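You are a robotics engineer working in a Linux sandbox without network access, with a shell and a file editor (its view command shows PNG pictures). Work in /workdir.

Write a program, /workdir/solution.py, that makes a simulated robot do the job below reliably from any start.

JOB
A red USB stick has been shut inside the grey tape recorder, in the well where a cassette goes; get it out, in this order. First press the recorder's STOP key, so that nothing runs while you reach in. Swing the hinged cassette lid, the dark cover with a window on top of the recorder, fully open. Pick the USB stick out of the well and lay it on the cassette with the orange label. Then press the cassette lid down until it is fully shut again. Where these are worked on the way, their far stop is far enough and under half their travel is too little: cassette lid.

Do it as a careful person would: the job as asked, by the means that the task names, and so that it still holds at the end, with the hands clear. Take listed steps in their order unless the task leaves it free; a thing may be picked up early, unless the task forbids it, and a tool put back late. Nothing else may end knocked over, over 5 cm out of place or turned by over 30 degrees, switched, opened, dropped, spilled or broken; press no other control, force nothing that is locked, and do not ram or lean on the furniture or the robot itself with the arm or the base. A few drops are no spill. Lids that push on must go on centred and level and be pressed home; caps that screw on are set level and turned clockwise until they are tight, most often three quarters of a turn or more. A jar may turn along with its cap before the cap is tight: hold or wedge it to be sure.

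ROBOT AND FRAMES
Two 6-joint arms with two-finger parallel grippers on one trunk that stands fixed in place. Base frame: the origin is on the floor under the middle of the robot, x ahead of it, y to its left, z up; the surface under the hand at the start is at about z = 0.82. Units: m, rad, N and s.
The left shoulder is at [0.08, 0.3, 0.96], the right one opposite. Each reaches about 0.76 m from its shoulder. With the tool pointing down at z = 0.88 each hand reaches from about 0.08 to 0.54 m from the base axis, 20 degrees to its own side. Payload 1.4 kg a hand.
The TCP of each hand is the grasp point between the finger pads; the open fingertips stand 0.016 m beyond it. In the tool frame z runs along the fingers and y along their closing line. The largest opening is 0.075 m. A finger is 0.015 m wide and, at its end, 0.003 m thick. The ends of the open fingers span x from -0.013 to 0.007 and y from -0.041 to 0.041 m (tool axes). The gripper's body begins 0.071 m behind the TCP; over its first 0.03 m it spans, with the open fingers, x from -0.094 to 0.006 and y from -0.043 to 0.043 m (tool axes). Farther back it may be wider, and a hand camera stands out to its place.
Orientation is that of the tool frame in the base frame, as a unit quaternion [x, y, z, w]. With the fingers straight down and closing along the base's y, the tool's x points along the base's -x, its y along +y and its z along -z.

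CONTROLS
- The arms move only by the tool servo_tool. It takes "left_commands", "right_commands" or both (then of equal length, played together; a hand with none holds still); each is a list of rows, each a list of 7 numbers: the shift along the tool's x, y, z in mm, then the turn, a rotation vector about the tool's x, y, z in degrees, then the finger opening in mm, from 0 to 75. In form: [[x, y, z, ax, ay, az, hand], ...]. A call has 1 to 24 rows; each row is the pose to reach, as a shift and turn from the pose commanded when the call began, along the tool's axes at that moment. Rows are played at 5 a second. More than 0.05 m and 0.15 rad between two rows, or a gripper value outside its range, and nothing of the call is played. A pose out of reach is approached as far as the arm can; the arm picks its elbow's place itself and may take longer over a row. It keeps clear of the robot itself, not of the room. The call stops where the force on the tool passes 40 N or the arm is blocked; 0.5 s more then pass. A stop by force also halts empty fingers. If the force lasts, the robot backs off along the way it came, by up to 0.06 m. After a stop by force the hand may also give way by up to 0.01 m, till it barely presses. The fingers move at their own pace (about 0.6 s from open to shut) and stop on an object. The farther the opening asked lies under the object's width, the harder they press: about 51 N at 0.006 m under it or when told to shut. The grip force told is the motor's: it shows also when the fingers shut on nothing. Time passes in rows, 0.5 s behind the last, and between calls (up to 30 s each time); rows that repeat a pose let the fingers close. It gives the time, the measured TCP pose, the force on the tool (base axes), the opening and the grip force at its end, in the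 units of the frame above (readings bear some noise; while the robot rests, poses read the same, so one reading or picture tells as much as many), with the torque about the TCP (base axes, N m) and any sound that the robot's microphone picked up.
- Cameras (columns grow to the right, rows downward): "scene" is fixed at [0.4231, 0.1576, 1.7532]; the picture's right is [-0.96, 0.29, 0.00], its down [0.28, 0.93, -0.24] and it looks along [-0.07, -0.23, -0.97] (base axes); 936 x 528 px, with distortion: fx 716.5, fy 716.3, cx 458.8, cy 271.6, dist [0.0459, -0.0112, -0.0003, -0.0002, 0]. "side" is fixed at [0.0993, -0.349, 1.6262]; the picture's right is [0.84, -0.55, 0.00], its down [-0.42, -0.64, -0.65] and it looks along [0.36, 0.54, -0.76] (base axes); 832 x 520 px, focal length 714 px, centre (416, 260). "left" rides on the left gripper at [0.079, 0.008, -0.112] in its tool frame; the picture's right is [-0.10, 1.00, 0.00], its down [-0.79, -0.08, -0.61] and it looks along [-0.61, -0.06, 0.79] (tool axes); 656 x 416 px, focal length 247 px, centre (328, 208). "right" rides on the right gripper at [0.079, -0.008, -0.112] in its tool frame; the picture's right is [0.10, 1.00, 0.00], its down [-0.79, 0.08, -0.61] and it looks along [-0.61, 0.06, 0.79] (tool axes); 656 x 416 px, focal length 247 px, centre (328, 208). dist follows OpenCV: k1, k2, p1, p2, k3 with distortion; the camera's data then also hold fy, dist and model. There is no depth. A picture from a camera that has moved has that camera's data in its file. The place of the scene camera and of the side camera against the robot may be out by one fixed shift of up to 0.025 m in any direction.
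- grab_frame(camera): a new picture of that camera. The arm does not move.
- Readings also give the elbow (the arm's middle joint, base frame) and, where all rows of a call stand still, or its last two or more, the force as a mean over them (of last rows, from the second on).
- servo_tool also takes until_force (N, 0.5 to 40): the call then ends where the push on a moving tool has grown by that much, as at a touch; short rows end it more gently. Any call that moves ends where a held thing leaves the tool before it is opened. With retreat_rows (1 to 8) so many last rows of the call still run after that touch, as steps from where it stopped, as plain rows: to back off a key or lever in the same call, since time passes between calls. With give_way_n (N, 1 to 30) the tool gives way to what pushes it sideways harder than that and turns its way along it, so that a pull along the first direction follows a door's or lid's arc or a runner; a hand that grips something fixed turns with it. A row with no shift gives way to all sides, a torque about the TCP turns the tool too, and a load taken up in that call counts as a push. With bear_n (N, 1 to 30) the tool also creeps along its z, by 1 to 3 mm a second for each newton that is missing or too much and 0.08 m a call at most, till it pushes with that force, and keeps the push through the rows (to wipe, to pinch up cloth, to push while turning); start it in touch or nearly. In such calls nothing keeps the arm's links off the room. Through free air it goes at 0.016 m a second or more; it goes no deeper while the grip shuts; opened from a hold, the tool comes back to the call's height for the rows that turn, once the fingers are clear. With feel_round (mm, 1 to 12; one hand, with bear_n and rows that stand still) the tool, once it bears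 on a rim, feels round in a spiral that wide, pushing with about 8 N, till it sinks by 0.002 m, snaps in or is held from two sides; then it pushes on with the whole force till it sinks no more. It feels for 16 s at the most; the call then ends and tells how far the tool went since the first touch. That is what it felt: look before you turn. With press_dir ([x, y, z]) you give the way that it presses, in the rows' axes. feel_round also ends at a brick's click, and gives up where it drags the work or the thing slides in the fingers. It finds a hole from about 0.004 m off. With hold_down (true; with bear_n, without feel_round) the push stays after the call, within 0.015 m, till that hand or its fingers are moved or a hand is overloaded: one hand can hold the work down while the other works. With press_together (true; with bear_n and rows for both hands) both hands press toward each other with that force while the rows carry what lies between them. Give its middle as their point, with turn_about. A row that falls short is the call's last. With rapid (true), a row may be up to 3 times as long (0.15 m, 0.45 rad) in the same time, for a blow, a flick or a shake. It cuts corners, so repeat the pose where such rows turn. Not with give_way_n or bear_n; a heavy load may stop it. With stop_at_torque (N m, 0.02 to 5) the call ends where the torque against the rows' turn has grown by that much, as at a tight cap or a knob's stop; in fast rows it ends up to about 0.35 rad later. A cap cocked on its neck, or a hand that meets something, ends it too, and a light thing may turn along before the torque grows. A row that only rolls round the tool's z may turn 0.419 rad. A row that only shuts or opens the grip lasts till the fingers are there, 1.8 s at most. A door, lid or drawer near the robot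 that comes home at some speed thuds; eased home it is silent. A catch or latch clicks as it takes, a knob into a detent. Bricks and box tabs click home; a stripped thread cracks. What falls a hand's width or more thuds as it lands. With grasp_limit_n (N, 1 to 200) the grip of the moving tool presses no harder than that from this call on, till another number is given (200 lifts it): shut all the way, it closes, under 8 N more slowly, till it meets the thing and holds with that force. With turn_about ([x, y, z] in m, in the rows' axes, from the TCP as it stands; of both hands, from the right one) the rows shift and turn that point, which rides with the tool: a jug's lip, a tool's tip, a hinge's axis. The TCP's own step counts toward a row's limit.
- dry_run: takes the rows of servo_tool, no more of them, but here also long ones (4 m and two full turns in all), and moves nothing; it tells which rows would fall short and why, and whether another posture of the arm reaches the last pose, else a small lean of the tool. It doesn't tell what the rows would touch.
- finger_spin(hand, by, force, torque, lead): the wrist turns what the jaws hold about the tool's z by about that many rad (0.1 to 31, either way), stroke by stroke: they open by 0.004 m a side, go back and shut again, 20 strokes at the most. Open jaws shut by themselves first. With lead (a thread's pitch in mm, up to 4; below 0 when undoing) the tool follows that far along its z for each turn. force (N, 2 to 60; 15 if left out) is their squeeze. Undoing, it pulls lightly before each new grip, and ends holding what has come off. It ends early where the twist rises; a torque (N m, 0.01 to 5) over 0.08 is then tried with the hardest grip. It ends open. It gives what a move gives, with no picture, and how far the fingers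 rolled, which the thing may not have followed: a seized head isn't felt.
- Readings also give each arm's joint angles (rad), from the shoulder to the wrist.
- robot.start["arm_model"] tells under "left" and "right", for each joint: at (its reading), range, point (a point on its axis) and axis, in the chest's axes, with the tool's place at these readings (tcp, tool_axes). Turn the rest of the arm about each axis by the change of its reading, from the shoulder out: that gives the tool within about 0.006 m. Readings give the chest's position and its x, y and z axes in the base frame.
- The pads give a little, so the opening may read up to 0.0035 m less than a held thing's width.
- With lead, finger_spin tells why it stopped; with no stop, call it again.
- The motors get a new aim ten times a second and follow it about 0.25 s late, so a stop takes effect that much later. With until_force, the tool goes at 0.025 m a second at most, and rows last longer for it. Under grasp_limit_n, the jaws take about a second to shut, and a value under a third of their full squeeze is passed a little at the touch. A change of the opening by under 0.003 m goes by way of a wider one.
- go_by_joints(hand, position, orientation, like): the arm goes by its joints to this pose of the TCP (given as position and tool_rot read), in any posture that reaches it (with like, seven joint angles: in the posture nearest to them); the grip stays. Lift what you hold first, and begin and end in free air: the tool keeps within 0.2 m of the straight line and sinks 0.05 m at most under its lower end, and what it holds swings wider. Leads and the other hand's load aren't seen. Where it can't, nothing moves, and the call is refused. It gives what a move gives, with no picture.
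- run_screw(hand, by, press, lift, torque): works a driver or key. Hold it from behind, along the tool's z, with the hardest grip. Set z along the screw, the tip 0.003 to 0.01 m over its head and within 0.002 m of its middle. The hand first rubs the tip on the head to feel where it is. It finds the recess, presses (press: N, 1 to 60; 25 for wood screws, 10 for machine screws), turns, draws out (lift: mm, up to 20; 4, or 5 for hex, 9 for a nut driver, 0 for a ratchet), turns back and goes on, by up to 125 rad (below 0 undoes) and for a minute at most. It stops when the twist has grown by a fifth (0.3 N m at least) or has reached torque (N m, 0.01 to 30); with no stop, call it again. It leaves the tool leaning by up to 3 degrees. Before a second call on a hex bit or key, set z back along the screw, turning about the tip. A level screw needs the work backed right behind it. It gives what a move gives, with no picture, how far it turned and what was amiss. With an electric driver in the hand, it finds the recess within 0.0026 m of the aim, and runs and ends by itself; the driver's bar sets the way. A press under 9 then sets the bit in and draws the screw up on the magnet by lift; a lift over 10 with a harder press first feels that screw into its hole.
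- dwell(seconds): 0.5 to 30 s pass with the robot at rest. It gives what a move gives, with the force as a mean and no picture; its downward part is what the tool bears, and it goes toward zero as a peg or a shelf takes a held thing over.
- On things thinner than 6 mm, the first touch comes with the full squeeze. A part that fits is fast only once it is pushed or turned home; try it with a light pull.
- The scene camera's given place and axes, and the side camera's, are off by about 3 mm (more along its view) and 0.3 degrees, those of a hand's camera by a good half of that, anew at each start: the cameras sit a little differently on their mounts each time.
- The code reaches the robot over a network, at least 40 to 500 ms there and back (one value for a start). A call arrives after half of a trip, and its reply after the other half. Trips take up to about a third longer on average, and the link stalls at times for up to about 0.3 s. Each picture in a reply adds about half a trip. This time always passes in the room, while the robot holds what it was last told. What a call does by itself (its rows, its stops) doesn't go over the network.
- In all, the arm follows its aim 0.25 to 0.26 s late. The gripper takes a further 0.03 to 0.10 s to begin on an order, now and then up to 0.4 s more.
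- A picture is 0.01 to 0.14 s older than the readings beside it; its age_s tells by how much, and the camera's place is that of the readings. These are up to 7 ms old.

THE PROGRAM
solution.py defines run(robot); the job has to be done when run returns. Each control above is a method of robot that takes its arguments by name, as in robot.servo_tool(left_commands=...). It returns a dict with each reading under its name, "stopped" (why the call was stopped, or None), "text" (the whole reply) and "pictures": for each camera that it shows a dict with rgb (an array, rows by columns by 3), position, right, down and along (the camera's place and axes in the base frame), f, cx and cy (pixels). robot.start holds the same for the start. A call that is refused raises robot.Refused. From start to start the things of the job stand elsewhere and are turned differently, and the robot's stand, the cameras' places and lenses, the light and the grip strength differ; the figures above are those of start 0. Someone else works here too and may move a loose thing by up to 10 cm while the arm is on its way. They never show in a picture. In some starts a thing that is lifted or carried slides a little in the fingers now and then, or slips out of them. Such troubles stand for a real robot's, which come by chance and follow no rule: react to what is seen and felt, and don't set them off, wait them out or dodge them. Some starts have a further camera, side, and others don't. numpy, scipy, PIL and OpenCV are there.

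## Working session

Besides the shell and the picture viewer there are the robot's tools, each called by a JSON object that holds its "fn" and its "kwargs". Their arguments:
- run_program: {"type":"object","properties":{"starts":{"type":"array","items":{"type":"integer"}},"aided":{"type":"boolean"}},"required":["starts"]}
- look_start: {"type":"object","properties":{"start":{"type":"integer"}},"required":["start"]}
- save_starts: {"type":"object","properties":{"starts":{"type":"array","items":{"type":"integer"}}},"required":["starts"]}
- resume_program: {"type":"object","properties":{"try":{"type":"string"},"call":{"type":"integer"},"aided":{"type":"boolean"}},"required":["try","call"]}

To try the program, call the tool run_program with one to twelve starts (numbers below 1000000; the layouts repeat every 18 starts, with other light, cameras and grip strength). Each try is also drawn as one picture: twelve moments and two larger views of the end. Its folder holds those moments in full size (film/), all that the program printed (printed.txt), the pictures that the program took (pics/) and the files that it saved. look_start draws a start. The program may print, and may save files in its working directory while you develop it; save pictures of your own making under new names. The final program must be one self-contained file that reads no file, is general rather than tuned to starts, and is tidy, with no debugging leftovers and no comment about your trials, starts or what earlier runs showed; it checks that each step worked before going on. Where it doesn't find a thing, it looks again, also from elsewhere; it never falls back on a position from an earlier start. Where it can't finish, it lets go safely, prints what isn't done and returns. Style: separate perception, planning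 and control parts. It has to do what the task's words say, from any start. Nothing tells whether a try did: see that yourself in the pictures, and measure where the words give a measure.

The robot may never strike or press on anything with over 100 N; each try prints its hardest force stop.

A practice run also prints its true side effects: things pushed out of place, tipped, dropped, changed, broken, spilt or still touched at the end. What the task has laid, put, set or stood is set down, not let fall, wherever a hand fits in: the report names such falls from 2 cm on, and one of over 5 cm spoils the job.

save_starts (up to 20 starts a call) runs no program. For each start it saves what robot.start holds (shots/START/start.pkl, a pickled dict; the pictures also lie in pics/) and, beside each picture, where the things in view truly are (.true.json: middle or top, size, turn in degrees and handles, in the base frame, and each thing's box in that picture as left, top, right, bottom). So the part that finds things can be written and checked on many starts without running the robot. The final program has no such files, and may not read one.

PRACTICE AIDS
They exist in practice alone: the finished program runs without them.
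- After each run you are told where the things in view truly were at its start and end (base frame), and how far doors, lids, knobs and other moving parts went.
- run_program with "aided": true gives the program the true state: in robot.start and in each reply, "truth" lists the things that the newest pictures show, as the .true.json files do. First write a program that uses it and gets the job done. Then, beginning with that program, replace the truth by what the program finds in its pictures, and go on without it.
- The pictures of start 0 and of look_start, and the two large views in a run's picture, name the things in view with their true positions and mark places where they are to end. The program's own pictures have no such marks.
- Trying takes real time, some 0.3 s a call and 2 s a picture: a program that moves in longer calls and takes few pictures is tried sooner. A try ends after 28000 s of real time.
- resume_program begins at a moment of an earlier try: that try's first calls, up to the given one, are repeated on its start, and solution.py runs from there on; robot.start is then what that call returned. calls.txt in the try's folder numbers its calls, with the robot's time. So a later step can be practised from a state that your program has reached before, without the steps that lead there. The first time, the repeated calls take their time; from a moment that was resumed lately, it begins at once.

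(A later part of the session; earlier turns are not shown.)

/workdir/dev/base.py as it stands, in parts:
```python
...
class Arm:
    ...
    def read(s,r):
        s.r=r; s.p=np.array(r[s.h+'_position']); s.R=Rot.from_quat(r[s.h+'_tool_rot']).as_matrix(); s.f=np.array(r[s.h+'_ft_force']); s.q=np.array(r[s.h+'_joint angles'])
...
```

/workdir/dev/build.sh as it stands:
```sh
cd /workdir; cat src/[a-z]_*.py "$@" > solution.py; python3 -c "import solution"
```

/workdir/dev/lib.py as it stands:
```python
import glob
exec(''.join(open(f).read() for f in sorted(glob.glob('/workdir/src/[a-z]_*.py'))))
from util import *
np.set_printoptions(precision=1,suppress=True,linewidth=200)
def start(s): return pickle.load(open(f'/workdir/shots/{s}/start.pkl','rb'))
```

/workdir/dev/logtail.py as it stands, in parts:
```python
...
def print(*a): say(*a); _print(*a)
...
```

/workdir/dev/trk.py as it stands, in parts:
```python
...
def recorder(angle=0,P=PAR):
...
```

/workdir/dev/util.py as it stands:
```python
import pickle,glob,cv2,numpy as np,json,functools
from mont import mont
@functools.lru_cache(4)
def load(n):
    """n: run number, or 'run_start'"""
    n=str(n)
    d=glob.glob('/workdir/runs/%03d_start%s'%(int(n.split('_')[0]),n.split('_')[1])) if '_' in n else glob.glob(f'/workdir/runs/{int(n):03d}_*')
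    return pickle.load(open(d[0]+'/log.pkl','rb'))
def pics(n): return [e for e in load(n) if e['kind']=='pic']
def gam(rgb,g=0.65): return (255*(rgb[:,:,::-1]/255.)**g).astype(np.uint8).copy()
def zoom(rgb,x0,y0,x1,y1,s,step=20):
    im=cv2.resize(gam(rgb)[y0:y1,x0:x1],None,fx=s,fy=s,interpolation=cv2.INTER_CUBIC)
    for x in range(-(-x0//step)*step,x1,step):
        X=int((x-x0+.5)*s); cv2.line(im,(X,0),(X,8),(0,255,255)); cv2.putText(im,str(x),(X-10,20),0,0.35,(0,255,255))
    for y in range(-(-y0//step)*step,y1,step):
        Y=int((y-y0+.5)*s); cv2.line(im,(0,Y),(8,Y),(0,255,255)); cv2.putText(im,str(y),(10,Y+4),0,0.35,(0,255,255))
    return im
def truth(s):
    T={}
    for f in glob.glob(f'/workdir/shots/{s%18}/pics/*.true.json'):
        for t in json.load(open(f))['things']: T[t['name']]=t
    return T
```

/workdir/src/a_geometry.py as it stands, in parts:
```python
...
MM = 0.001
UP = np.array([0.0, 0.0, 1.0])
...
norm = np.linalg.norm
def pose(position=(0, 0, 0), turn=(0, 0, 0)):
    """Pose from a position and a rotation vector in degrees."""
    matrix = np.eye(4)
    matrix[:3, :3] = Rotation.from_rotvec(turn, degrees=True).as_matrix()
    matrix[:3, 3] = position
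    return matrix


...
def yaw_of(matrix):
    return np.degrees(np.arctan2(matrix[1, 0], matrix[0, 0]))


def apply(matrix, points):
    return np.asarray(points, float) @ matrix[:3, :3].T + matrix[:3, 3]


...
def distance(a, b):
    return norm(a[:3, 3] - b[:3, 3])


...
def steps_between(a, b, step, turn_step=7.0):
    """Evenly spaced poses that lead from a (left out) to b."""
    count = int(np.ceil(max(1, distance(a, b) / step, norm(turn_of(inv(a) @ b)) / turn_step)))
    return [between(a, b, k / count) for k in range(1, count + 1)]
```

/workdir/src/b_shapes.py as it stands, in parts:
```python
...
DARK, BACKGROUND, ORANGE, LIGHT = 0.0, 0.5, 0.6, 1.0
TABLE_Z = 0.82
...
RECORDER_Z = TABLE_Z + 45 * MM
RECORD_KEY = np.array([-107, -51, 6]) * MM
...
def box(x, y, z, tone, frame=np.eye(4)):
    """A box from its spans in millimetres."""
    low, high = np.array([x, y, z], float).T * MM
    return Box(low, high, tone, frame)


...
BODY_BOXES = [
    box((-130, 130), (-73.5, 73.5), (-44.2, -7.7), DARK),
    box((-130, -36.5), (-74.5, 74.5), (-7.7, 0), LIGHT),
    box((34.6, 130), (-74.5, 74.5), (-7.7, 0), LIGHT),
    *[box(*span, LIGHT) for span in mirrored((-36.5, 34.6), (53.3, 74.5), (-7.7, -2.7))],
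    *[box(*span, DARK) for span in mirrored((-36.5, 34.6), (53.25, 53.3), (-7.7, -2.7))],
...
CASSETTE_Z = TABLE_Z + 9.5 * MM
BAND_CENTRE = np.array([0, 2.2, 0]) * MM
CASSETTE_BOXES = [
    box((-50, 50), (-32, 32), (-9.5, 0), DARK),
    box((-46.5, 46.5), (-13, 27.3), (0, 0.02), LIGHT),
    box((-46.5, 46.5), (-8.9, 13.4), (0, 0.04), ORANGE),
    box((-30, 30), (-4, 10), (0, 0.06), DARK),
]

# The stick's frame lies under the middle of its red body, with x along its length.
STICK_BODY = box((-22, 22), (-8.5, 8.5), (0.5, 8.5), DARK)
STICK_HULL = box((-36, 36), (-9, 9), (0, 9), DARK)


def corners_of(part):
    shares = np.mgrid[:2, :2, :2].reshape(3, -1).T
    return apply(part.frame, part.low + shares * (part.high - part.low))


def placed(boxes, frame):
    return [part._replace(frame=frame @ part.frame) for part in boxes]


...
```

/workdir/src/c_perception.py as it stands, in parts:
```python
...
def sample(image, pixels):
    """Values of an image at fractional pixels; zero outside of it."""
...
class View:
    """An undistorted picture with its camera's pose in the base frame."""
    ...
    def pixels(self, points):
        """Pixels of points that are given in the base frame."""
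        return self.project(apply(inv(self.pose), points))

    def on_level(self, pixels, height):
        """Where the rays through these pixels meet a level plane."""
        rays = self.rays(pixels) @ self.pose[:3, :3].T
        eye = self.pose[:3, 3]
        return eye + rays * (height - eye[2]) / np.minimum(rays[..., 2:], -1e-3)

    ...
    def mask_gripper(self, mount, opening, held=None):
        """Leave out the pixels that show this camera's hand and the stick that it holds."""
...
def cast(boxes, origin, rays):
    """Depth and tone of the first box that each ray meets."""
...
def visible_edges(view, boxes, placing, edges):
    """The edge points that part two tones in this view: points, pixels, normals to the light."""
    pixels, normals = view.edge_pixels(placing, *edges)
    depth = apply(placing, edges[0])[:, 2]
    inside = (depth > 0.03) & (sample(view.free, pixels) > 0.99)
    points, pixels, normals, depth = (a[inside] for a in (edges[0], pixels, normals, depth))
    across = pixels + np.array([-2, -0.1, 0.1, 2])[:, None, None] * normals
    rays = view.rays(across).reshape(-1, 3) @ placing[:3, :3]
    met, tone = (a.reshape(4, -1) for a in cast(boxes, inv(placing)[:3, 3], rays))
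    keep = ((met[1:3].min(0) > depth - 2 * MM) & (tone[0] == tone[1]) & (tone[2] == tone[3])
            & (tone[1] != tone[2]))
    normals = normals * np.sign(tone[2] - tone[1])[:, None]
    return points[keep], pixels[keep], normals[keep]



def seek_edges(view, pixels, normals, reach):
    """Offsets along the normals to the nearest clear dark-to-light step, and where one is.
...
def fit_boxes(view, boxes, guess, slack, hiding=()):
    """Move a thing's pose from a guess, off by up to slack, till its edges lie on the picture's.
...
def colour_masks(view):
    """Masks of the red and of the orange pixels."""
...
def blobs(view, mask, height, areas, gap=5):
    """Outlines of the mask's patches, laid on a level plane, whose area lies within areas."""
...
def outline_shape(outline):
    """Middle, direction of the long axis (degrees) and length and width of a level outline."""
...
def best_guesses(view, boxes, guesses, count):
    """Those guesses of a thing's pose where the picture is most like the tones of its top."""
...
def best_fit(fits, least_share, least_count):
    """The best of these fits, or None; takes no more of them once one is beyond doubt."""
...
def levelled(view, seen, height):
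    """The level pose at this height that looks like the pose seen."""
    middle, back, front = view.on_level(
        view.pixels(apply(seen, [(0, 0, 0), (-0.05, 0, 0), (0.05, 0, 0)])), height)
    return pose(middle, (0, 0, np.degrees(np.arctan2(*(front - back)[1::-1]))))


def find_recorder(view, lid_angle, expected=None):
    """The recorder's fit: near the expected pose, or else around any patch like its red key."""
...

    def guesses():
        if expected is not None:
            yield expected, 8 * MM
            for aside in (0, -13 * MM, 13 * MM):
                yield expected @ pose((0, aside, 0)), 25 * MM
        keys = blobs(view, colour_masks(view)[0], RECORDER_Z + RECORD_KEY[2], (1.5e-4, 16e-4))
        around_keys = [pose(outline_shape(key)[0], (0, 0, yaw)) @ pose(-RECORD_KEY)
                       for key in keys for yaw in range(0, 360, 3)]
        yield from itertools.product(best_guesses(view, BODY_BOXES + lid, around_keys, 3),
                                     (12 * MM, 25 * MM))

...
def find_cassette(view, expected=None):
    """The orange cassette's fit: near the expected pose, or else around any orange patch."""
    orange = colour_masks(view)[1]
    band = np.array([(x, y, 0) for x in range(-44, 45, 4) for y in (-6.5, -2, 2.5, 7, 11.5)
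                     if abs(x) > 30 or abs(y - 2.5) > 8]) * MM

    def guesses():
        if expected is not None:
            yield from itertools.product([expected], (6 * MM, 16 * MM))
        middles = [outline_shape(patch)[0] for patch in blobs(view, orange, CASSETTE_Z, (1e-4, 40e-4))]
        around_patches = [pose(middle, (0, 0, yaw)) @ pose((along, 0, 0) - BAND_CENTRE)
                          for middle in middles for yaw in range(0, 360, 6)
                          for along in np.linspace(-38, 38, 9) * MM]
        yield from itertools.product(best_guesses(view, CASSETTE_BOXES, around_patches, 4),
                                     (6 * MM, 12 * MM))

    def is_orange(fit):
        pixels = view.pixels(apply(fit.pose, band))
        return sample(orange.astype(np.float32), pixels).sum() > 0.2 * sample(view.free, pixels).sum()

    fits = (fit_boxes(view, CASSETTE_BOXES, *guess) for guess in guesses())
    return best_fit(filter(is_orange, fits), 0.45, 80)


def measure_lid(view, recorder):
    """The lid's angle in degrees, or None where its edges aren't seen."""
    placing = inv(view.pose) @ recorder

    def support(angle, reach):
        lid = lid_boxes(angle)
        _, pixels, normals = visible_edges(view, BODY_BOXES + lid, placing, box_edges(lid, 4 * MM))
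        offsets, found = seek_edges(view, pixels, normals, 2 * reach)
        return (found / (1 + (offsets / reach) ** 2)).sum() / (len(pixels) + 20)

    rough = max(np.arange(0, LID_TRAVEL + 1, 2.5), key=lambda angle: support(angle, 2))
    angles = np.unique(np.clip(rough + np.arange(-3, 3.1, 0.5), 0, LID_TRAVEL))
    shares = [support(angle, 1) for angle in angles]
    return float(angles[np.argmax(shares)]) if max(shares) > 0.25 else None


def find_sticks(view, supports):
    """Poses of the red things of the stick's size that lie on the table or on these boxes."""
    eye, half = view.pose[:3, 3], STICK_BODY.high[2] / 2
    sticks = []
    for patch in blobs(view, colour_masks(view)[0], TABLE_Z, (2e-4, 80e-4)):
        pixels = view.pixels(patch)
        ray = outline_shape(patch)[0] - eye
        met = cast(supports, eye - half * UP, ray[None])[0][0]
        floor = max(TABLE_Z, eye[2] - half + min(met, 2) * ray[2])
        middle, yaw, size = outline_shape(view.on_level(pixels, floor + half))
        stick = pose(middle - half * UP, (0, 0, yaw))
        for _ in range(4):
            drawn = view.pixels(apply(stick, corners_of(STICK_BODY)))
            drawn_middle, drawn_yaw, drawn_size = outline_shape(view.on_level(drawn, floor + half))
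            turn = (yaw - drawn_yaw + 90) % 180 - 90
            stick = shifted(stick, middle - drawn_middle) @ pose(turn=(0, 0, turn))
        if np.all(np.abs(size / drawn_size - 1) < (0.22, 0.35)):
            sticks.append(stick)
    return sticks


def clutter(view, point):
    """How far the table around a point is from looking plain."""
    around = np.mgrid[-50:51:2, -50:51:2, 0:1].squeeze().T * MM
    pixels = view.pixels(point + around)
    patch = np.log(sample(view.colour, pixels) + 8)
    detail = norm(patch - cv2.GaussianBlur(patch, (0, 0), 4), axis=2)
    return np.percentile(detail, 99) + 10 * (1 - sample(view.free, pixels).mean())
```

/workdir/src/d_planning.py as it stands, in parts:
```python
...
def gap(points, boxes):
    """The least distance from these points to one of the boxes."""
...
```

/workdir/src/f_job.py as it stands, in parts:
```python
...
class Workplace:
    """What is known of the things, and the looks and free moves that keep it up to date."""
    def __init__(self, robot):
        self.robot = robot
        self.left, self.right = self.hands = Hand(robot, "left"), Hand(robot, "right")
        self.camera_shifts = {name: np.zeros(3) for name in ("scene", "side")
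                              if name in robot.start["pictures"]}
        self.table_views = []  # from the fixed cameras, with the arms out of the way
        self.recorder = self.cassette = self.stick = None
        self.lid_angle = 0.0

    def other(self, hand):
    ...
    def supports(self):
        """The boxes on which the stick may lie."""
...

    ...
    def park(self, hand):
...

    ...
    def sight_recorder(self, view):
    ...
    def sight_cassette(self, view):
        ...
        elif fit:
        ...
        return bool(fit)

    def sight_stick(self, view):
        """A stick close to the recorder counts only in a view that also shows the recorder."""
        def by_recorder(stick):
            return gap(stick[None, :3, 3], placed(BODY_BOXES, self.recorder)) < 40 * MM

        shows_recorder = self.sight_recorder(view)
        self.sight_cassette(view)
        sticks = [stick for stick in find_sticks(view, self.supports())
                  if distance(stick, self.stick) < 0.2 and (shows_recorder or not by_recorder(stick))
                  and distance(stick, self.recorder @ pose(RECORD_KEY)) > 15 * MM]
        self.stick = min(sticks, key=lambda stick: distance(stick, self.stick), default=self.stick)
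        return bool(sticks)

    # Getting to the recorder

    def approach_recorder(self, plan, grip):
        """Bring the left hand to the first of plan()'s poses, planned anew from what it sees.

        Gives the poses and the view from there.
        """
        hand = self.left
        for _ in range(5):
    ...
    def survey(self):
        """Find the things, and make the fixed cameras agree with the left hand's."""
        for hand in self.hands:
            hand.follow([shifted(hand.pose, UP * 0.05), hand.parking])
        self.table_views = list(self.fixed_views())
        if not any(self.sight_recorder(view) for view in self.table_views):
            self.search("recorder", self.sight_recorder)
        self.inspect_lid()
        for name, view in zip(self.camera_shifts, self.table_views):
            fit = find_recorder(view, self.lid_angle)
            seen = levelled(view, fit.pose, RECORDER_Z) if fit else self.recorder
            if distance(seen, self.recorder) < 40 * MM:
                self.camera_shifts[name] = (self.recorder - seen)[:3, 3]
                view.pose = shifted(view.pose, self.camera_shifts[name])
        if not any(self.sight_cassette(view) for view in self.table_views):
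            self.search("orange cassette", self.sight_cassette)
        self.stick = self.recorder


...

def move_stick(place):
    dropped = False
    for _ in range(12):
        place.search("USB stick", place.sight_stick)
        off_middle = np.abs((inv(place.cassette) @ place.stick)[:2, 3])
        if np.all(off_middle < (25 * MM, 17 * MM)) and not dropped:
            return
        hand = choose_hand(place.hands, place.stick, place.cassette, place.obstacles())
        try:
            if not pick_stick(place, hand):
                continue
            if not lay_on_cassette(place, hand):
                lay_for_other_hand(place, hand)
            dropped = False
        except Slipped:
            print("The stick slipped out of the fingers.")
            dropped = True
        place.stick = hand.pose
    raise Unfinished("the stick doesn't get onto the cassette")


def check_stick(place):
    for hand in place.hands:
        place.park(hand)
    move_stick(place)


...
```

View /workdir/dev/m1.png

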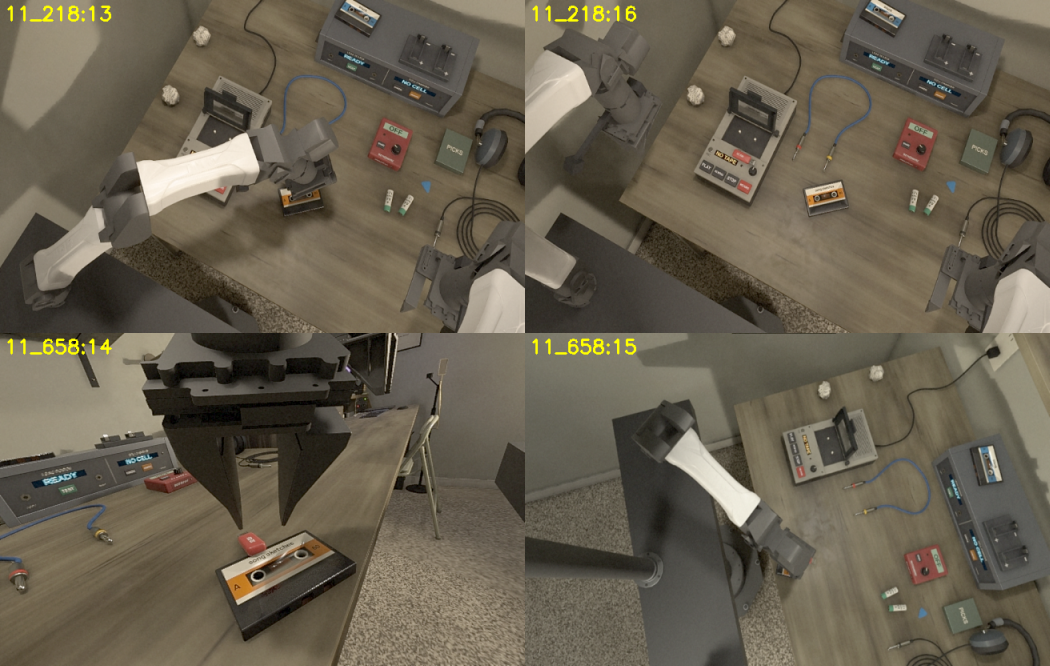

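```bash
cd /workdir && python3 - <<'E'
p='src/c_perception.py'; s=open(p).read()
old=s[s.index('def find_sticks'):s.index('def clutter')]
new='''def floor_along(origin, ray, supports):
    """The height at which a ray meets these boxes or the table."""
    met = cast(supports, origin, ray[None] / norm(ray))[0][0]
    return max(TABLE_Z, origin[2] + min(met, 10) * ray[2] / norm(ray))


def match_stick(view, pixels, height, yaw, pitch):
    """How much an outline's size differs from the stick's (1 is too much), and the stick's pose."""
    level = height + STICK_BODY.high[2] / 2
    middle, seen_yaw, size = outline_shape(view.on_level(pixels, level))
    position = np.r_[middle[:2], height]
    for _ in range(8):
        stick = pose(position, (0, 0, yaw)) @ pose(turn=(0, pitch, 0))
        drawn = view.pixels(apply(stick, corners_of(STICK_BODY)))
        drawn_middle, drawn_yaw, drawn_size = outline_shape(view.on_level(drawn, level))
        position += middle - drawn_middle
        yaw += 0.7 * ((seen_yaw - drawn_yaw + 90) % 180 - 90)
    return np.max(np.abs(size / drawn_size - 1) / (0.22, 0.3)) + abs(pitch) / 60, stick


def find_sticks(view, supports):
    """Poses of the red things of the stick's size that lie on the table or on these boxes.

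    Where the ground under a thing's ends is not level, it may lean.
    """
    eye, half = view.pose[:3, 3], STICK_BODY.high[2] / 2
    sticks = []
    for patch in blobs(view, colour_masks(view)[0], TABLE_Z, (2e-4, 80e-4)):
        pixels, (middle, yaw, _) = view.pixels(patch), outline_shape(patch)
        floor = floor_along(eye - half * UP, middle - eye, supports)
        matches = [match_stick(view, pixels, floor, yaw, 0)]
        back, front = (floor_along(apply(matches[0][1], (end, 0, 0.1)), -UP, supports)
                       for end in (-STICK_END, STICK_END))
        if abs(back - front) > 3 * MM:
            for pitch in (10, 17, 25, 35):
                height = min(back, front) + STICK_END * np.sin(np.radians(pitch))
                matches.append(match_stick(view, pixels, height, yaw, np.sign(back - front) * pitch))
        misfit, stick = min(matches, key=lambda match: match[0])
        if misfit < 1:
            sticks.append(stick)
    return sticks


'''
s=s.replace(old,new).replace('''normals[keep]



def''','''normals[keep]


def'''); open(p,'w').write(s)
p='src/b_shapes.py'; s=open(p).read()
s=s.replace('''STICK_HULL = box((-36, 36), (-9, 9), (0, 9), DARK)
''','''STICK_HULL = box((-36, 36), (-9, 9), (0, 9), DARK)  # with the plug at either end
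STICK_END = 29 * MM
'''); open(p,'w').write(s)
p='src/f_job.py'; s=open(p).read()
old=s[s.index('    def sight_stick'):s.index('    # Getting to the recorder')]
new='''    def sight_stick(self, view):
        """A stick close to the recorder counts only in a view that also shows the recorder."""
        def off_trail(stick):
            return min(distance(stick, place) for place in self.trail)

        def credible(stick):
            by_recorder = gap(stick[None, :3, 3], placed(BODY_BOXES, self.recorder)) < 40 * MM
            return (off_trail(stick) < 0.16 and (shows_recorder or not by_recorder)
                    and distance(stick, self.recorder @ pose(RECORD_KEY)) > 15 * MM)

        shows_recorder = self.sight_recorder(view)
        self.sight_cassette(view)
        sticks = list(filter(credible, find_sticks(view, self.supports())))
        if sticks:
            self.stick = min(sticks, key=off_trail)
            self.trail = [self.stick]
        return bool(sticks)

'''
s=s.replace(old,new)
s=s.replace('''        self.recorder = self.cassette = self.stick = None
''','''        self.recorder = self.cassette = self.stick = None
        self.trail = []  # where the stick was last seen, and where it has been carried since
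''').replace('''        self.stick = self.recorder
''','').replace('''        place.stick = hand.pose
''','''        place.trail += steps_between(place.stick, hand.pose, 20 * MM)
''').replace('''def move_stick(place):
    dropped = False
''','''def move_stick(place):
    place.trail = place.trail or [place.recorder]
    dropped = False
''')
open(p,'w').write(s)
E
cd dev && cat > t33.py <<'E'
from lib import *
import sys,collections
hit=collections.Counter(); err=[]
for d in sorted(glob.glob('/workdir/runs/0[01][0189]_*/log.pkl')):
    n=d.split('/')[-2]; P=[e for e in pickle.load(open(d,'rb')) if e['kind']=='pic']; T={}
    for i,e in enumerate(P[:30]):
        T.update(e['truth'])
        if i<9 or 'orange cassette' not in T: continue
        v=View(e['c'])
        if e['cam'] in('left','right'):
            if 'mount' not in e: continue
            v.pose=e['pose']@e['mount']; v.mask_gripper(e['mount'],e['opening'])
            if .01<e['opening']<.02: continue
        c=T['orange cassette']; S=placed(BODY_BOXES,pose((*T['tape recorder']['centre'][:2],.865)))+placed(CASSETTE_BOXES[:1],pose((*c['centre'][:2],CASSETTE_Z),(0,0,c['yaw'])))
        u=T['usb stick']; got=False
        for s in find_sticks(v,S):
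            dd=norm(s[:2,3]-u['centre'][:2]); pit=np.degrees(np.arcsin(s[2,0]))
            if dd>.03: print('false',n,i,e['cam'],s[:3,3]*1000,round(dd,2))
            else:
                got=True
                if abs(pit)>1 or u['tilt']>3: print('lean',n,i,e['cam'],s[:3,3]*1000,round(yaw_of(s)),round(pit),u['centre'],u['yaw'],u['tilt'])
        hit[e['cam'],got]+=1
print(hit)
E
OMP_NUM_THREADS=1 python3 t33.py
```

```text
false 008_start41 9 left [421.7 -34.2 825. ] 0.17
false 009_start37 10 left [ 693.7 -325.6  820. ] 0.46
false 009_start43 10 left [403.4  49.3 877.3] 0.09
false 009_start70 14 right [435.4   5.7 820. ] 0.04
false 010_start108 11 left [ 751. -308.  820.] 0.45
false 010_start1095 11 left [369.3 -37.9 825. ] 0.17
false 010_start1095 12 left [ 709.5 -314.   820. ] 0.45
false 010_start1095 12 left [351.9 -69.  825. ] 0.21
false 010_start218 9 left [374.2  18.7 825. ] 0.16
false 010_start327 10 left [ 699.9 -263.8  820. ] 0.45
false 010_start549 10 left [ 739.7 -198.3  820. ] 0.43
false 010_start876 10 left [ 747.1 -246.8  820. ] 0.43
false 010_start986 10 left [ 751.4 -316.1  820. ] 0.45
false 010_start986 10 left [456.6  47.5 873.5] 0.09
false 011_start218 9 left [373.7  18.4 825. ] 0.17
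false 011_start218 23 right [ 681.1 -215.7  820. ] 0.4
false 011_start218 24 right [390.4  96.6 873.5] 0.06
false 011_start218 26 right [460.9 157.5 862.3] 0.05
false 011_start327 10 left [368.2  11.1 825. ] 0.17
false 011_start49 14 left [ 645.4 -212.6  820. ] 0.29
lean 011_start658 14 left [ 382.2 -110.7  828.5] 145 17 [0.398, -0.095, 0.83] -32.0 16
lean 011_start658 16 side [375.3 -94.4 829.5] 154 0 [0.398, -0.095, 0.83] -32.0 16
lean 011_start658 17 left [ 384.  -103.6  828.5] 147 17 [0.398, -0.095, 0.83] -32.0 16
lean 011_start658 18 left [ 380.8 -104.6  828.5] 148 17 [0.398, -0.095, 0.83] -32.0 16
lean 011_start658 20 side [375.7 -94.5 829.5] 153 0 [0.398, -0.095, 0.83] -32.0 16
lean 011_start658 21 left [ 381.7 -101.4  828.5] 147 17 [0.398, -0.095, 0.83] -32.0 16
lean 011_start658 22 left [ 381.  -104.7  828.5] 148 17 [0.398, -0.095, 0.83] -32.0 16
lean 011_start658 24 side [375.6 -94.6 829.5] 154 0 [0.398, -0.095, 0.83] -32.0 16
lean 011_start658 25 left [ 386.2 -105.3  828.5] 149 17 [0.398, -0.095, 0.83] -32.0 16
lean 011_start658 26 left [ 380.6 -104.7  828.5] 148 17 [0.398, -0.095, 0.83] -32.0 16
lean 011_start658 28 side [375.5 -94.6 829.5] 154 0 [0.398, -0.095, 0.83] -32.0 16
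lean 011_start658 29 left [ 387.  -105.9  828.5] 149 17 [0.398, -0.095, 0.83] -32.0 16
false 011_start767 15 left [456.  143.8 877.3] 0.09
Counter({('left', True): 125, ('left', False): 37, ('scene', True): 26, ('right', True): 15, ('side', True): 7, ('right', False): 5, ('scene', False): 5})
```

```bash
cd /workdir && python3 - <<'E'
p='src/f_job.py'; s=open(p).read()
old=s[s.index('    def sight_stick'):s.index('    # Getting to the recorder')]
new='''    def sight_stick(self, view):
        """A stick close to the recorder counts only in a view that also shows the recorder."""
        def credible(stick):
            middle, eye = stick[:3, 3], view.pose[:3, 3]
            line = (middle - eye) / norm(middle - eye)
            grazing = line[2] > -0.34
            is_red_key = norm(np.cross(apply(self.recorder, RECORD_KEY) - eye, line)) < 18 * MM
            by_recorder = gap(middle[None], placed(BODY_BOXES, self.recorder)) < 40 * MM
            by_trail = any(distance(stick, place) < 0.16 for place in self.trail)
            return by_trail and not (grazing or is_red_key or (by_recorder and not shows_recorder))

        shows_recorder = self.sight_recorder(view)
        self.sight_cassette(view)
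        sticks = list(filter(credible, find_sticks(view, self.supports())))
        self.stick = min(sticks, key=lambda stick: distance(stick, self.stick), default=self.stick)
        return bool(sticks)

'''
s=s.replace(old,new)
s=s.replace("# where the stick was last seen, and where it has been carried since","# where the stick last lay, and where it has been carried since")
s=s.replace('''        place.trail += steps_between(place.stick, hand.pose, 20 * MM)
''','''        place.stick, place.trail = hand.pose, steps_between(place.stick, hand.pose, 20 * MM)
''').replace('''    place.trail = place.trail or [place.recorder]
''','''    if place.stick is None:
        place.stick, place.trail = place.recorder, [place.recorder]
''')
open(p,'w').write(s)
E
bash dev/build.sh dev/logtail.py dev/trial.py && echo ok
```

```text
ok
```

{"fn": "run_program", "kwargs": {"starts": [218,658], "aided": true}}

```text
start 218: the program ran to its end; ended at 165 s after 149 calls; force stops 0; side effects: none; picture: runs/012_start218/film.png
truly, at the start (base frame, m): tape stop key middle [0.393, 0.113, 0.868], slid to -0.0 (shut 0.0, open 0.002); cassette lid middle [0.491, 0.13, 0.873], turned to -0.0 degrees (shut 0.0, open 105.0); usb stick middle [0.491, 0.135, 0.862], turned -89.0 degrees; orange cassette middle [0.468, -0.1, 0.825], turned -52.0 degrees; tape play key middle [0.393, 0.181, 0.868], slid to -0.0 (shut 0.0, open 0.002); crumpled lyric sheet middle [0.54, 0.305, 0.841], turned -90.0 degrees; tape rewind key middle [0.393, 0.147, 0.868], slid to -0.0 (shut 0.0, open 0.002); green-tipped rechargeable cell middle [0.554, -0.292, 0.827], turned -82.0 degrees; green-tipped rechargeable cell middle [0.563, -0.332, 0.827], turned -102.0 degrees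; tape recorder middle [0.5, 0.13, 0.849], turned -90.0 degrees; tape record key middle [0.393, 0.079, 0.868], slid to -0.0 (shut 0.0, open 0.002); tape volume knob middle [0.432, 0.078, 0.871], turned to 135.0 degrees (shut 0.0, open 270.0); tempo knob middle [0.664, -0.266, 0.853], turned to 68.0 degrees (shut 0.0, open 270.0); metronome start key middle [0.66, -0.229, 0.847], slid to -0.0 (shut 0.0, open 0.002); metronome middle [0.68, -0.25, 0.833], turned -90.0 degrees; yellow lead plug middle [0.568, -0.07, 0.826], turned -90.0 degrees
truly, at the end (base frame, m): tape stop key middle [0.393, 0.113, 0.868], slid to -0.0 (shut 0.0, open 0.002); cassette lid middle [0.491, 0.13, 0.873], turned to -0.0 degrees (shut 0.0, open 105.0); usb stick middle [0.472, -0.104, 0.835], turned -46.0 degrees; orange cassette middle [0.468, -0.1, 0.825], turned -52.0 degrees; tape play key middle [0.393, 0.181, 0.868], slid to -0.0 (shut 0.0, open 0.002); tape rewind key middle [0.393, 0.147, 0.868], slid to -0.0 (shut 0.0, open 0.002); crumpled lyric sheet middle [0.54, 0.305, 0.841], turned -90.0 degrees; tape record key middle [0.393, 0.079, 0.868], slid to -0.0 (shut 0.0, open 0.002); headphone plug middle [0.55, -0.418, 0.826], turned -90.0 degrees; tape volume knob middle [0.432, 0.078, 0.871], turned to 135.0 degrees (shut 0.0, open 270.0); tape recorder middle [0.5, 0.13, 0.849], turned -90.0 degrees; green-tipped rechargeable cell middle [0.563, -0.332, 0.827], turned -102.0 degrees; green-tipped rechargeable cell middle [0.554, -0.292, 0.827], turned -82.0 degrees; headphone cord middle [0.596, -0.523, 0.823]; guitar pick middle [0.628, -0.366, 0.821], turned -60.0 degrees; tempo knob middle [0.664, -0.266, 0.853], turned to 68.0 degrees (shut 0.0, open 270.0)
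truly, parts that move: tape stop key slides from 0 (shut) to 2 (open) mm: -0 at the start, -0 to 2 on the way, -0 at the end; cassette lid turns from 0 (shut) to 105 (open) degrees: -0 at the start, -0 to 105 on the way, -0 at the end; tape play key slides from 0 (shut) to 2 (open) mm: -0 at the start, -0 to -0 on the way, -0 at the end; tape rewind key slides from 0 (shut) to 2 (open) mm: -0 at the start, -0 to -0 on the way, -0 at the end; tape record key slides from 0 (shut) to 2 (open) mm: -0 at the start, -0 to -0 on the way, -0 at the end; tape volume knob turns from 0 (shut) to 270 (open) degrees: 135 at the start, 135 to 135 on the way, 135 at the end; tempo knob turns from 0 (shut) to 270 (open) degrees: 68 at the start, 68 to 68 on the way, 68 at the end; metronome start key slides from 0 (shut) to 2 (open) mm: -0 at the start, -0 to -0 on the way, -0 at the end
Done: find the things
Done: press STOP
Done: open the lid
Done: lay the stick on the cassette
Done: shut the lid
Done: see that the stick is still in place

start 658: the program ran to its end; ended at 193 s after 149 calls; force stops 0; side effects: none; picture: runs/012_start658/film.png
truly, at the start (base frame, m): tape stop key middle [0.443, 0.163, 0.868], slid to -0.0 (shut 0.0, open 0.002); cassette lid middle [0.541, 0.18, 0.873], turned to -0.0 degrees (shut 0.0, open 105.0); usb stick middle [0.541, 0.185, 0.862], turned -89.0 degrees; orange cassette middle [0.35, -0.08, 0.825], turned -117.0 degrees; tape play key middle [0.443, 0.231, 0.868], slid to -0.0 (shut 0.0, open 0.002); tape rewind key middle [0.443, 0.197, 0.868], slid to -0.0 (shut 0.0, open 0.002); tape record key middle [0.443, 0.129, 0.868], slid to -0.0 (shut 0.0, open 0.002); tape volume knob middle [0.482,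 0.128, 0.871], turned to 135.0 degrees (shut 0.0, open 270.0); tape recorder middle [0.55, 0.18, 0.849], turned -90.0 degrees; crumpled lyric sheet middle [0.59, 0.355, 0.841], turned -90.0 degrees; headphone plug middle [0.6, -0.368, 0.826], turned -90.0 degrees; green-tipped rechargeable cell middle [0.604, -0.242, 0.827], turned -82.0 degrees; green-tipped rechargeable cell middle [0.613, -0.282, 0.827], turned -102.0 degrees; guitar pick middle [0.678, -0.316, 0.821], turned -60.0 degrees; headphone cord middle [0.646, -0.473, 0.823]; red lead plug middle [0.608, 0.06, 0.826], turned -90.0 degrees
truly, at the end (base frame, m): tape stop key middle [0.443, 0.163, 0.868], slid to -0.0 (shut 0.0, open 0.002); cassette lid middle [0.542, 0.18, 0.873], turned to -0.0 degrees (shut 0.0, open 105.0); usb stick middle [0.343, -0.087, 0.835], turned -114.0 degrees; orange cassette middle [0.348, -0.073, 0.825], turned -114.0 degrees; tape play key middle [0.443, 0.231, 0.868], slid to -0.0 (shut 0.0, open 0.002); tape rewind key middle [0.443, 0.197, 0.868], slid to -0.0 (shut 0.0, open 0.002); tape record key middle [0.443, 0.129, 0.868], slid to -0.0 (shut 0.0, open 0.002); tape volume knob middle [0.482, 0.128, 0.871], turned to 135.0 degrees (shut 0.0, open 270.0); tape recorder middle [0.55, 0.18, 0.849], turned -90.0 degrees; crumpled lyric sheet middle [0.59, 0.355, 0.841], turned -90.0 degrees; headphone plug middle [0.6, -0.368, 0.826], turned -90.0 degrees; green-tipped rechargeable cell middle [0.613, -0.282, 0.827], turned -102.0 degrees; green-tipped rechargeable cell middle [0.604, -0.242, 0.827], turned -82.0 degrees; headphone cord middle [0.646, -0.473, 0.823]; guitar pick middle [0.678, -0.316, 0.821], turned -60.0 degrees; red lead plug middle [0.608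, 0.06, 0.826], turned -90.0 degrees
truly, parts that move: tape stop key slides from 0 (shut) to 2 (open) mm: -0 at the start, -0 to 2 on the way, -0 at the end; cassette lid turns from 0 (shut) to 105 (open) degrees: -0 at the start, -0 to 105 on the way, -0 at the end; tape play key slides from 0 (shut) to 2 (open) mm: -0 at the start, -0 to -0 on the way, -0 at the end; tape rewind key slides from 0 (shut) to 2 (open) mm: -0 at the start, -0 to -0 on the way, -0 at the end; tape record key slides from 0 (shut) to 2 (open) mm: -0 at the start, -0 to -0 on the way, -0 at the end; tape volume knob turns from 0 (shut) to 270 (open) degrees: 135 at the start, 135 to 135 on the way, 135 at the end; tempo knob turns from 0 (shut) to 270 (open) degrees: 68 at the start, 68 to 68 on the way, 68 at the end; metronome start key slides from 0 (shut) to 2 (open) mm: -0 at the start, -0 to -0 on the way, -0 at the end
Done: find the things
Done: press STOP
Done: open the lid
Done: lay the stick on the cassette
Done: shut the lid
Done: see that the stick is still in place
```

```bash
cd /workdir/dev && cat > t34.py <<'E'
from lib import *
import collections
R=collections.defaultdict(list)
for d in sorted(glob.glob('/workdir/runs/0[01][0689]_*/log.pkl')):
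    n=d.split('/')[-2]; P=[e for e in pickle.load(open(d,'rb')) if e['kind']=='pic']; T=truth(int(n.split('start')[1]))
    for e in [p for p in P[:2] if p['cam'] in('scene','side')]:
        v=View(e['c'])
        for nm,f,z in(('tape recorder',find_recorder(v,0),RECORDER_Z),('orange cassette',find_cassette(v),CASSETTE_Z)):
            if not f: print('miss',n,e['cam'],nm); continue
            er=norm(levelled(v,f.pose,z)[:2,3]-T[nm]['centre'][:2])*1000; R[e['cam'],nm].append((er,f.share*100,f.count))
            if er>30: print('far',n,e['cam'],nm,er)
    if len({p['cam'] for p in P}&{'side'})==0: print('no side',n)
for k,v in R.items(): print(k,len(v),np.min(v,0),np.max(v,0))
E
OMP_NUM_THREADS=1 python3 t34.py; cd ..; for r in 010_start218 010_start327 010_start438 009_start44; do grep -B1 -A1 thud runs/$r/log.txt | cut -c1-75; echo; done
```

```text
no side 006_start20
no side 006_start21
no side 006_start23
no side 006_start29
no side 006_start31
no side 006_start34
no side 006_start35
miss 010_start767 scene orange cassette
('scene', 'tape recorder') 44 [  0.7  81.1 322. ] [ 21.9  98.7 611. ]
('scene', 'orange cassette') 43 [  5.   46.1 178. ] [ 22.   85.5 453. ]
('side', 'tape recorder') 20 [  1.2  68.1 316. ] [ 19.5  96.  560. ]
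('side', 'orange cassette') 20 [  2.2  62.4 322. ] [ 22.9  93.5 501. ]
  l 110.8 1 [473.8 126.4 876.9] lag [2.1 2.2 5.9] f [-0.2  0.   2. ] q [1.6
! l 111.7 1 [473.4 125.5 875.9] lag [1.5 1.6 6.9] f [0.6 0.4 1.9] q [1.63, 
  l 112.5 1 [473.5 125.7 874.6] lag [1.2 1.6 7.6] f [-0.1  0.6  3.6] q [1.6

  l 109.1 1 [473.1 131.8 877.7] lag [1.  0.7 4.8] f [-0.2  0.9  2.4] q [1.5
! l 109.9 1 [473.3 131.8 876. ] lag [0.8 0.2 5.1] f [-1.8  1.5  1.6] q [1.5
  l 110.6 1 [473.7 132.5 875.7] lag [1.  0.4 6.8] f [ 0.9 -0.7  3.4] q [1.5

  l 111.7 1 [523.6  74.2 878.9] lag [3.  0.4 8.9] f [-0.2 -0.2  3.4] q [1.4
! l 112.5 1 [523.6  75.  877.8] lag [3.4 0.9 9.8] f [ 4.3 -1.8  4.2] q [1.4
  l 113.3 1 [523.6  74.7 877.8] lag [ 3.7  0.8 11.7] f [ 3.5 -1.7  3.7] q [

  l 133.7 1 [527.6 140.8 874.1] lag [2.  2.4 8.4] f [0.6 0.1 1.8] q [1.41, 
! l 134.7 1 [527.9 140.6 872.4] lag [2.2 2.1 8.7] f [-2.5  1.3  2.8] q [1.4
  l 135.6 1 [528.  140.7 872.5] lag [ 2.4  2.  10.8] f [0.2 0.7 3.3] q [1.4
```

```bash
cd /workdir/dev && cat > t35.py <<'E'
from lib import *
print([s for s in range(18) if 'side' not in start(s)['pictures']])
ims=[]
for nm,c,s in (('767',pics('10_767')[0]['c'],767),('8 scene',start(8)['pictures']['scene'],8),('8 side',start(8)['pictures'].get('side'),8)):
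    if c is None: continue
    v=View(c); t=truth(s)['orange cassette']; f=find_cassette(v); print(nm,f and (f.share,f.count))
    x,y=v.pixels(np.array(t['centre'])).astype(int); o=colour_masks(v)[1]
    a=gam(v.rgb)[y-55:y+55,x-55:x+55]; b=a.copy(); b[o[y-55:y+55,x-55:x+55]]=(0,255,0)
    ims.append(cv2.resize(np.vstack([a,b]),None,fx=2.5,fy=2.5,interpolation=cv2.INTER_CUBIC))
cv2.imwrite('m1.png',np.hstack(ims))
E
OMP_NUM_THREADS=1 python3 t35.py
```

```text
[]
767 None
8 scene None
8 side (np.float64(0.8651685393258427), 462)
```

View /workdir/dev/m1.png

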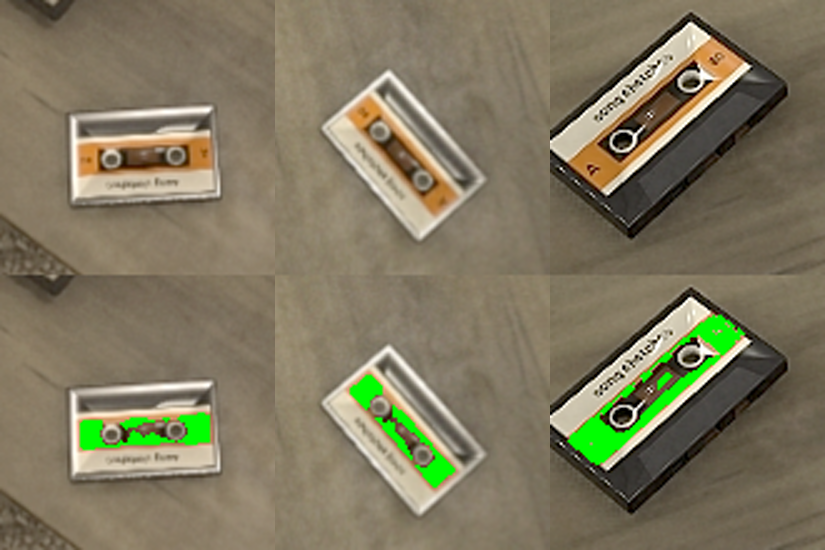

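```bash
cd /workdir && python3 - <<'E'
p='src/c_perception.py'; s=open(p).read()
old=s[s.index('''    def guesses():
        if expected is not None:
            yield from itertools.product([expected]'''):s.index('def measure_lid')]
new='''    def guesses(boxes):
        if expected is not None:
            yield from itertools.product([expected], (6 * MM, 16 * MM))
        patches = blobs(view, orange, CASSETTE_Z, (1e-4, 40e-4))
        around_patches = [pose(middle, (0, 0, yaw)) @ pose((along, 0, 0) - BAND_CENTRE)
                          for middle, _, _ in map(outline_shape, patches)
                          for yaw in range(0, 360, 6) for along in np.linspace(-38, 38, 9) * MM]
        yield from itertools.product(best_guesses(view, boxes, around_patches, 4),
                                     (6 * MM, 12 * MM))

    def is_orange(fit):
        pixels = view.pixels(apply(fit.pose, band))
        return sample(orange, pixels).sum() > 0.2 * sample(view.free, pixels).sum()

    fits = (fit_boxes(view, boxes, *guess)
            for boxes in (CASSETTE_BOXES, CASSETTE_BOXES + [GLARE]) for guess in guesses(boxes))
    return best_fit(filter(is_orange, fits), 0.45, 80)


'''
s=s.replace(old,new).replace("    orange = colour_masks(view)[1]\n","    orange = colour_masks(view)[1].astype(np.float32)\n"); open(p,'w').write(s)
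p='src/b_shapes.py'; s=open(p).read()
s=s.replace('''    box((-30, 30), (-4, 10), (0, 0.06), DARK),
]
''','''    box((-30, 30), (-4, 10), (0, 0.06), DARK),
]
GLARE = box((-49, 49), (-31, 31), (0, 0.01), LIGHT)  # its glossy shell, mirroring a lamp
'''); open(p,'w').write(s)
p='src/f_job.py'; s=open(p).read()
s=s.replace('''def move_stick(place):
''','''def move_stick(place, leeway=(22 * MM, 16 * MM)):
    """Move the stick till it is seen lying within this leeway of the cassette's middle."""
''').replace("off_middle < (25 * MM, 17 * MM)","off_middle < leeway").replace('''        place.park(hand)
    move_stick(place)
''','''        place.park(hand)
    move_stick(place, leeway=(36 * MM, 24 * MM))
''')
open(p,'w').write(s)
E
cat > dev/blind.py <<'E'

# Practice only: hide the side camera, and in some layouts the scene picture too.
_run2=run
def run(robot):
    yaw=round([t for t in robot.start['truth'] if t['name']=='orange cassette'][0]['yaw'])
    robot.start['pictures'].pop('side',None)
    if yaw in(54,-112):
        _fv=Workplace.fixed_views
        def fv(s):
            for v in _fv(s):
                v.free[:]=0; yield v
        Workplace.fixed_views=fv
    _run2(robot)
E
cd dev; export OMP_NUM_THREADS=1; python3 t35.py; python3 t34.py | grep -v 'no side'; cd ..; bash dev/build.sh dev/logtail.py dev/blind.py && echo ok
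```

```text
[]
767 (np.float64(0.7073170731707317), 174)
8 scene (np.float64(0.6027397260273972), 132)
8 side (np.float64(0.8651685393258427), 462)
('scene', 'tape recorder') 44 [  0.7  81.1 322. ] [ 21.9  98.7 611. ]
('scene', 'orange cassette') 44 [  5.   46.1 174. ] [ 22.   85.5 453. ]
('side', 'tape recorder') 20 [  1.2  68.1 316. ] [ 19.5  96.  560. ]
('side', 'orange cassette') 20 [  2.2  62.4 322. ] [ 22.9  93.5 501. ]
ok
```

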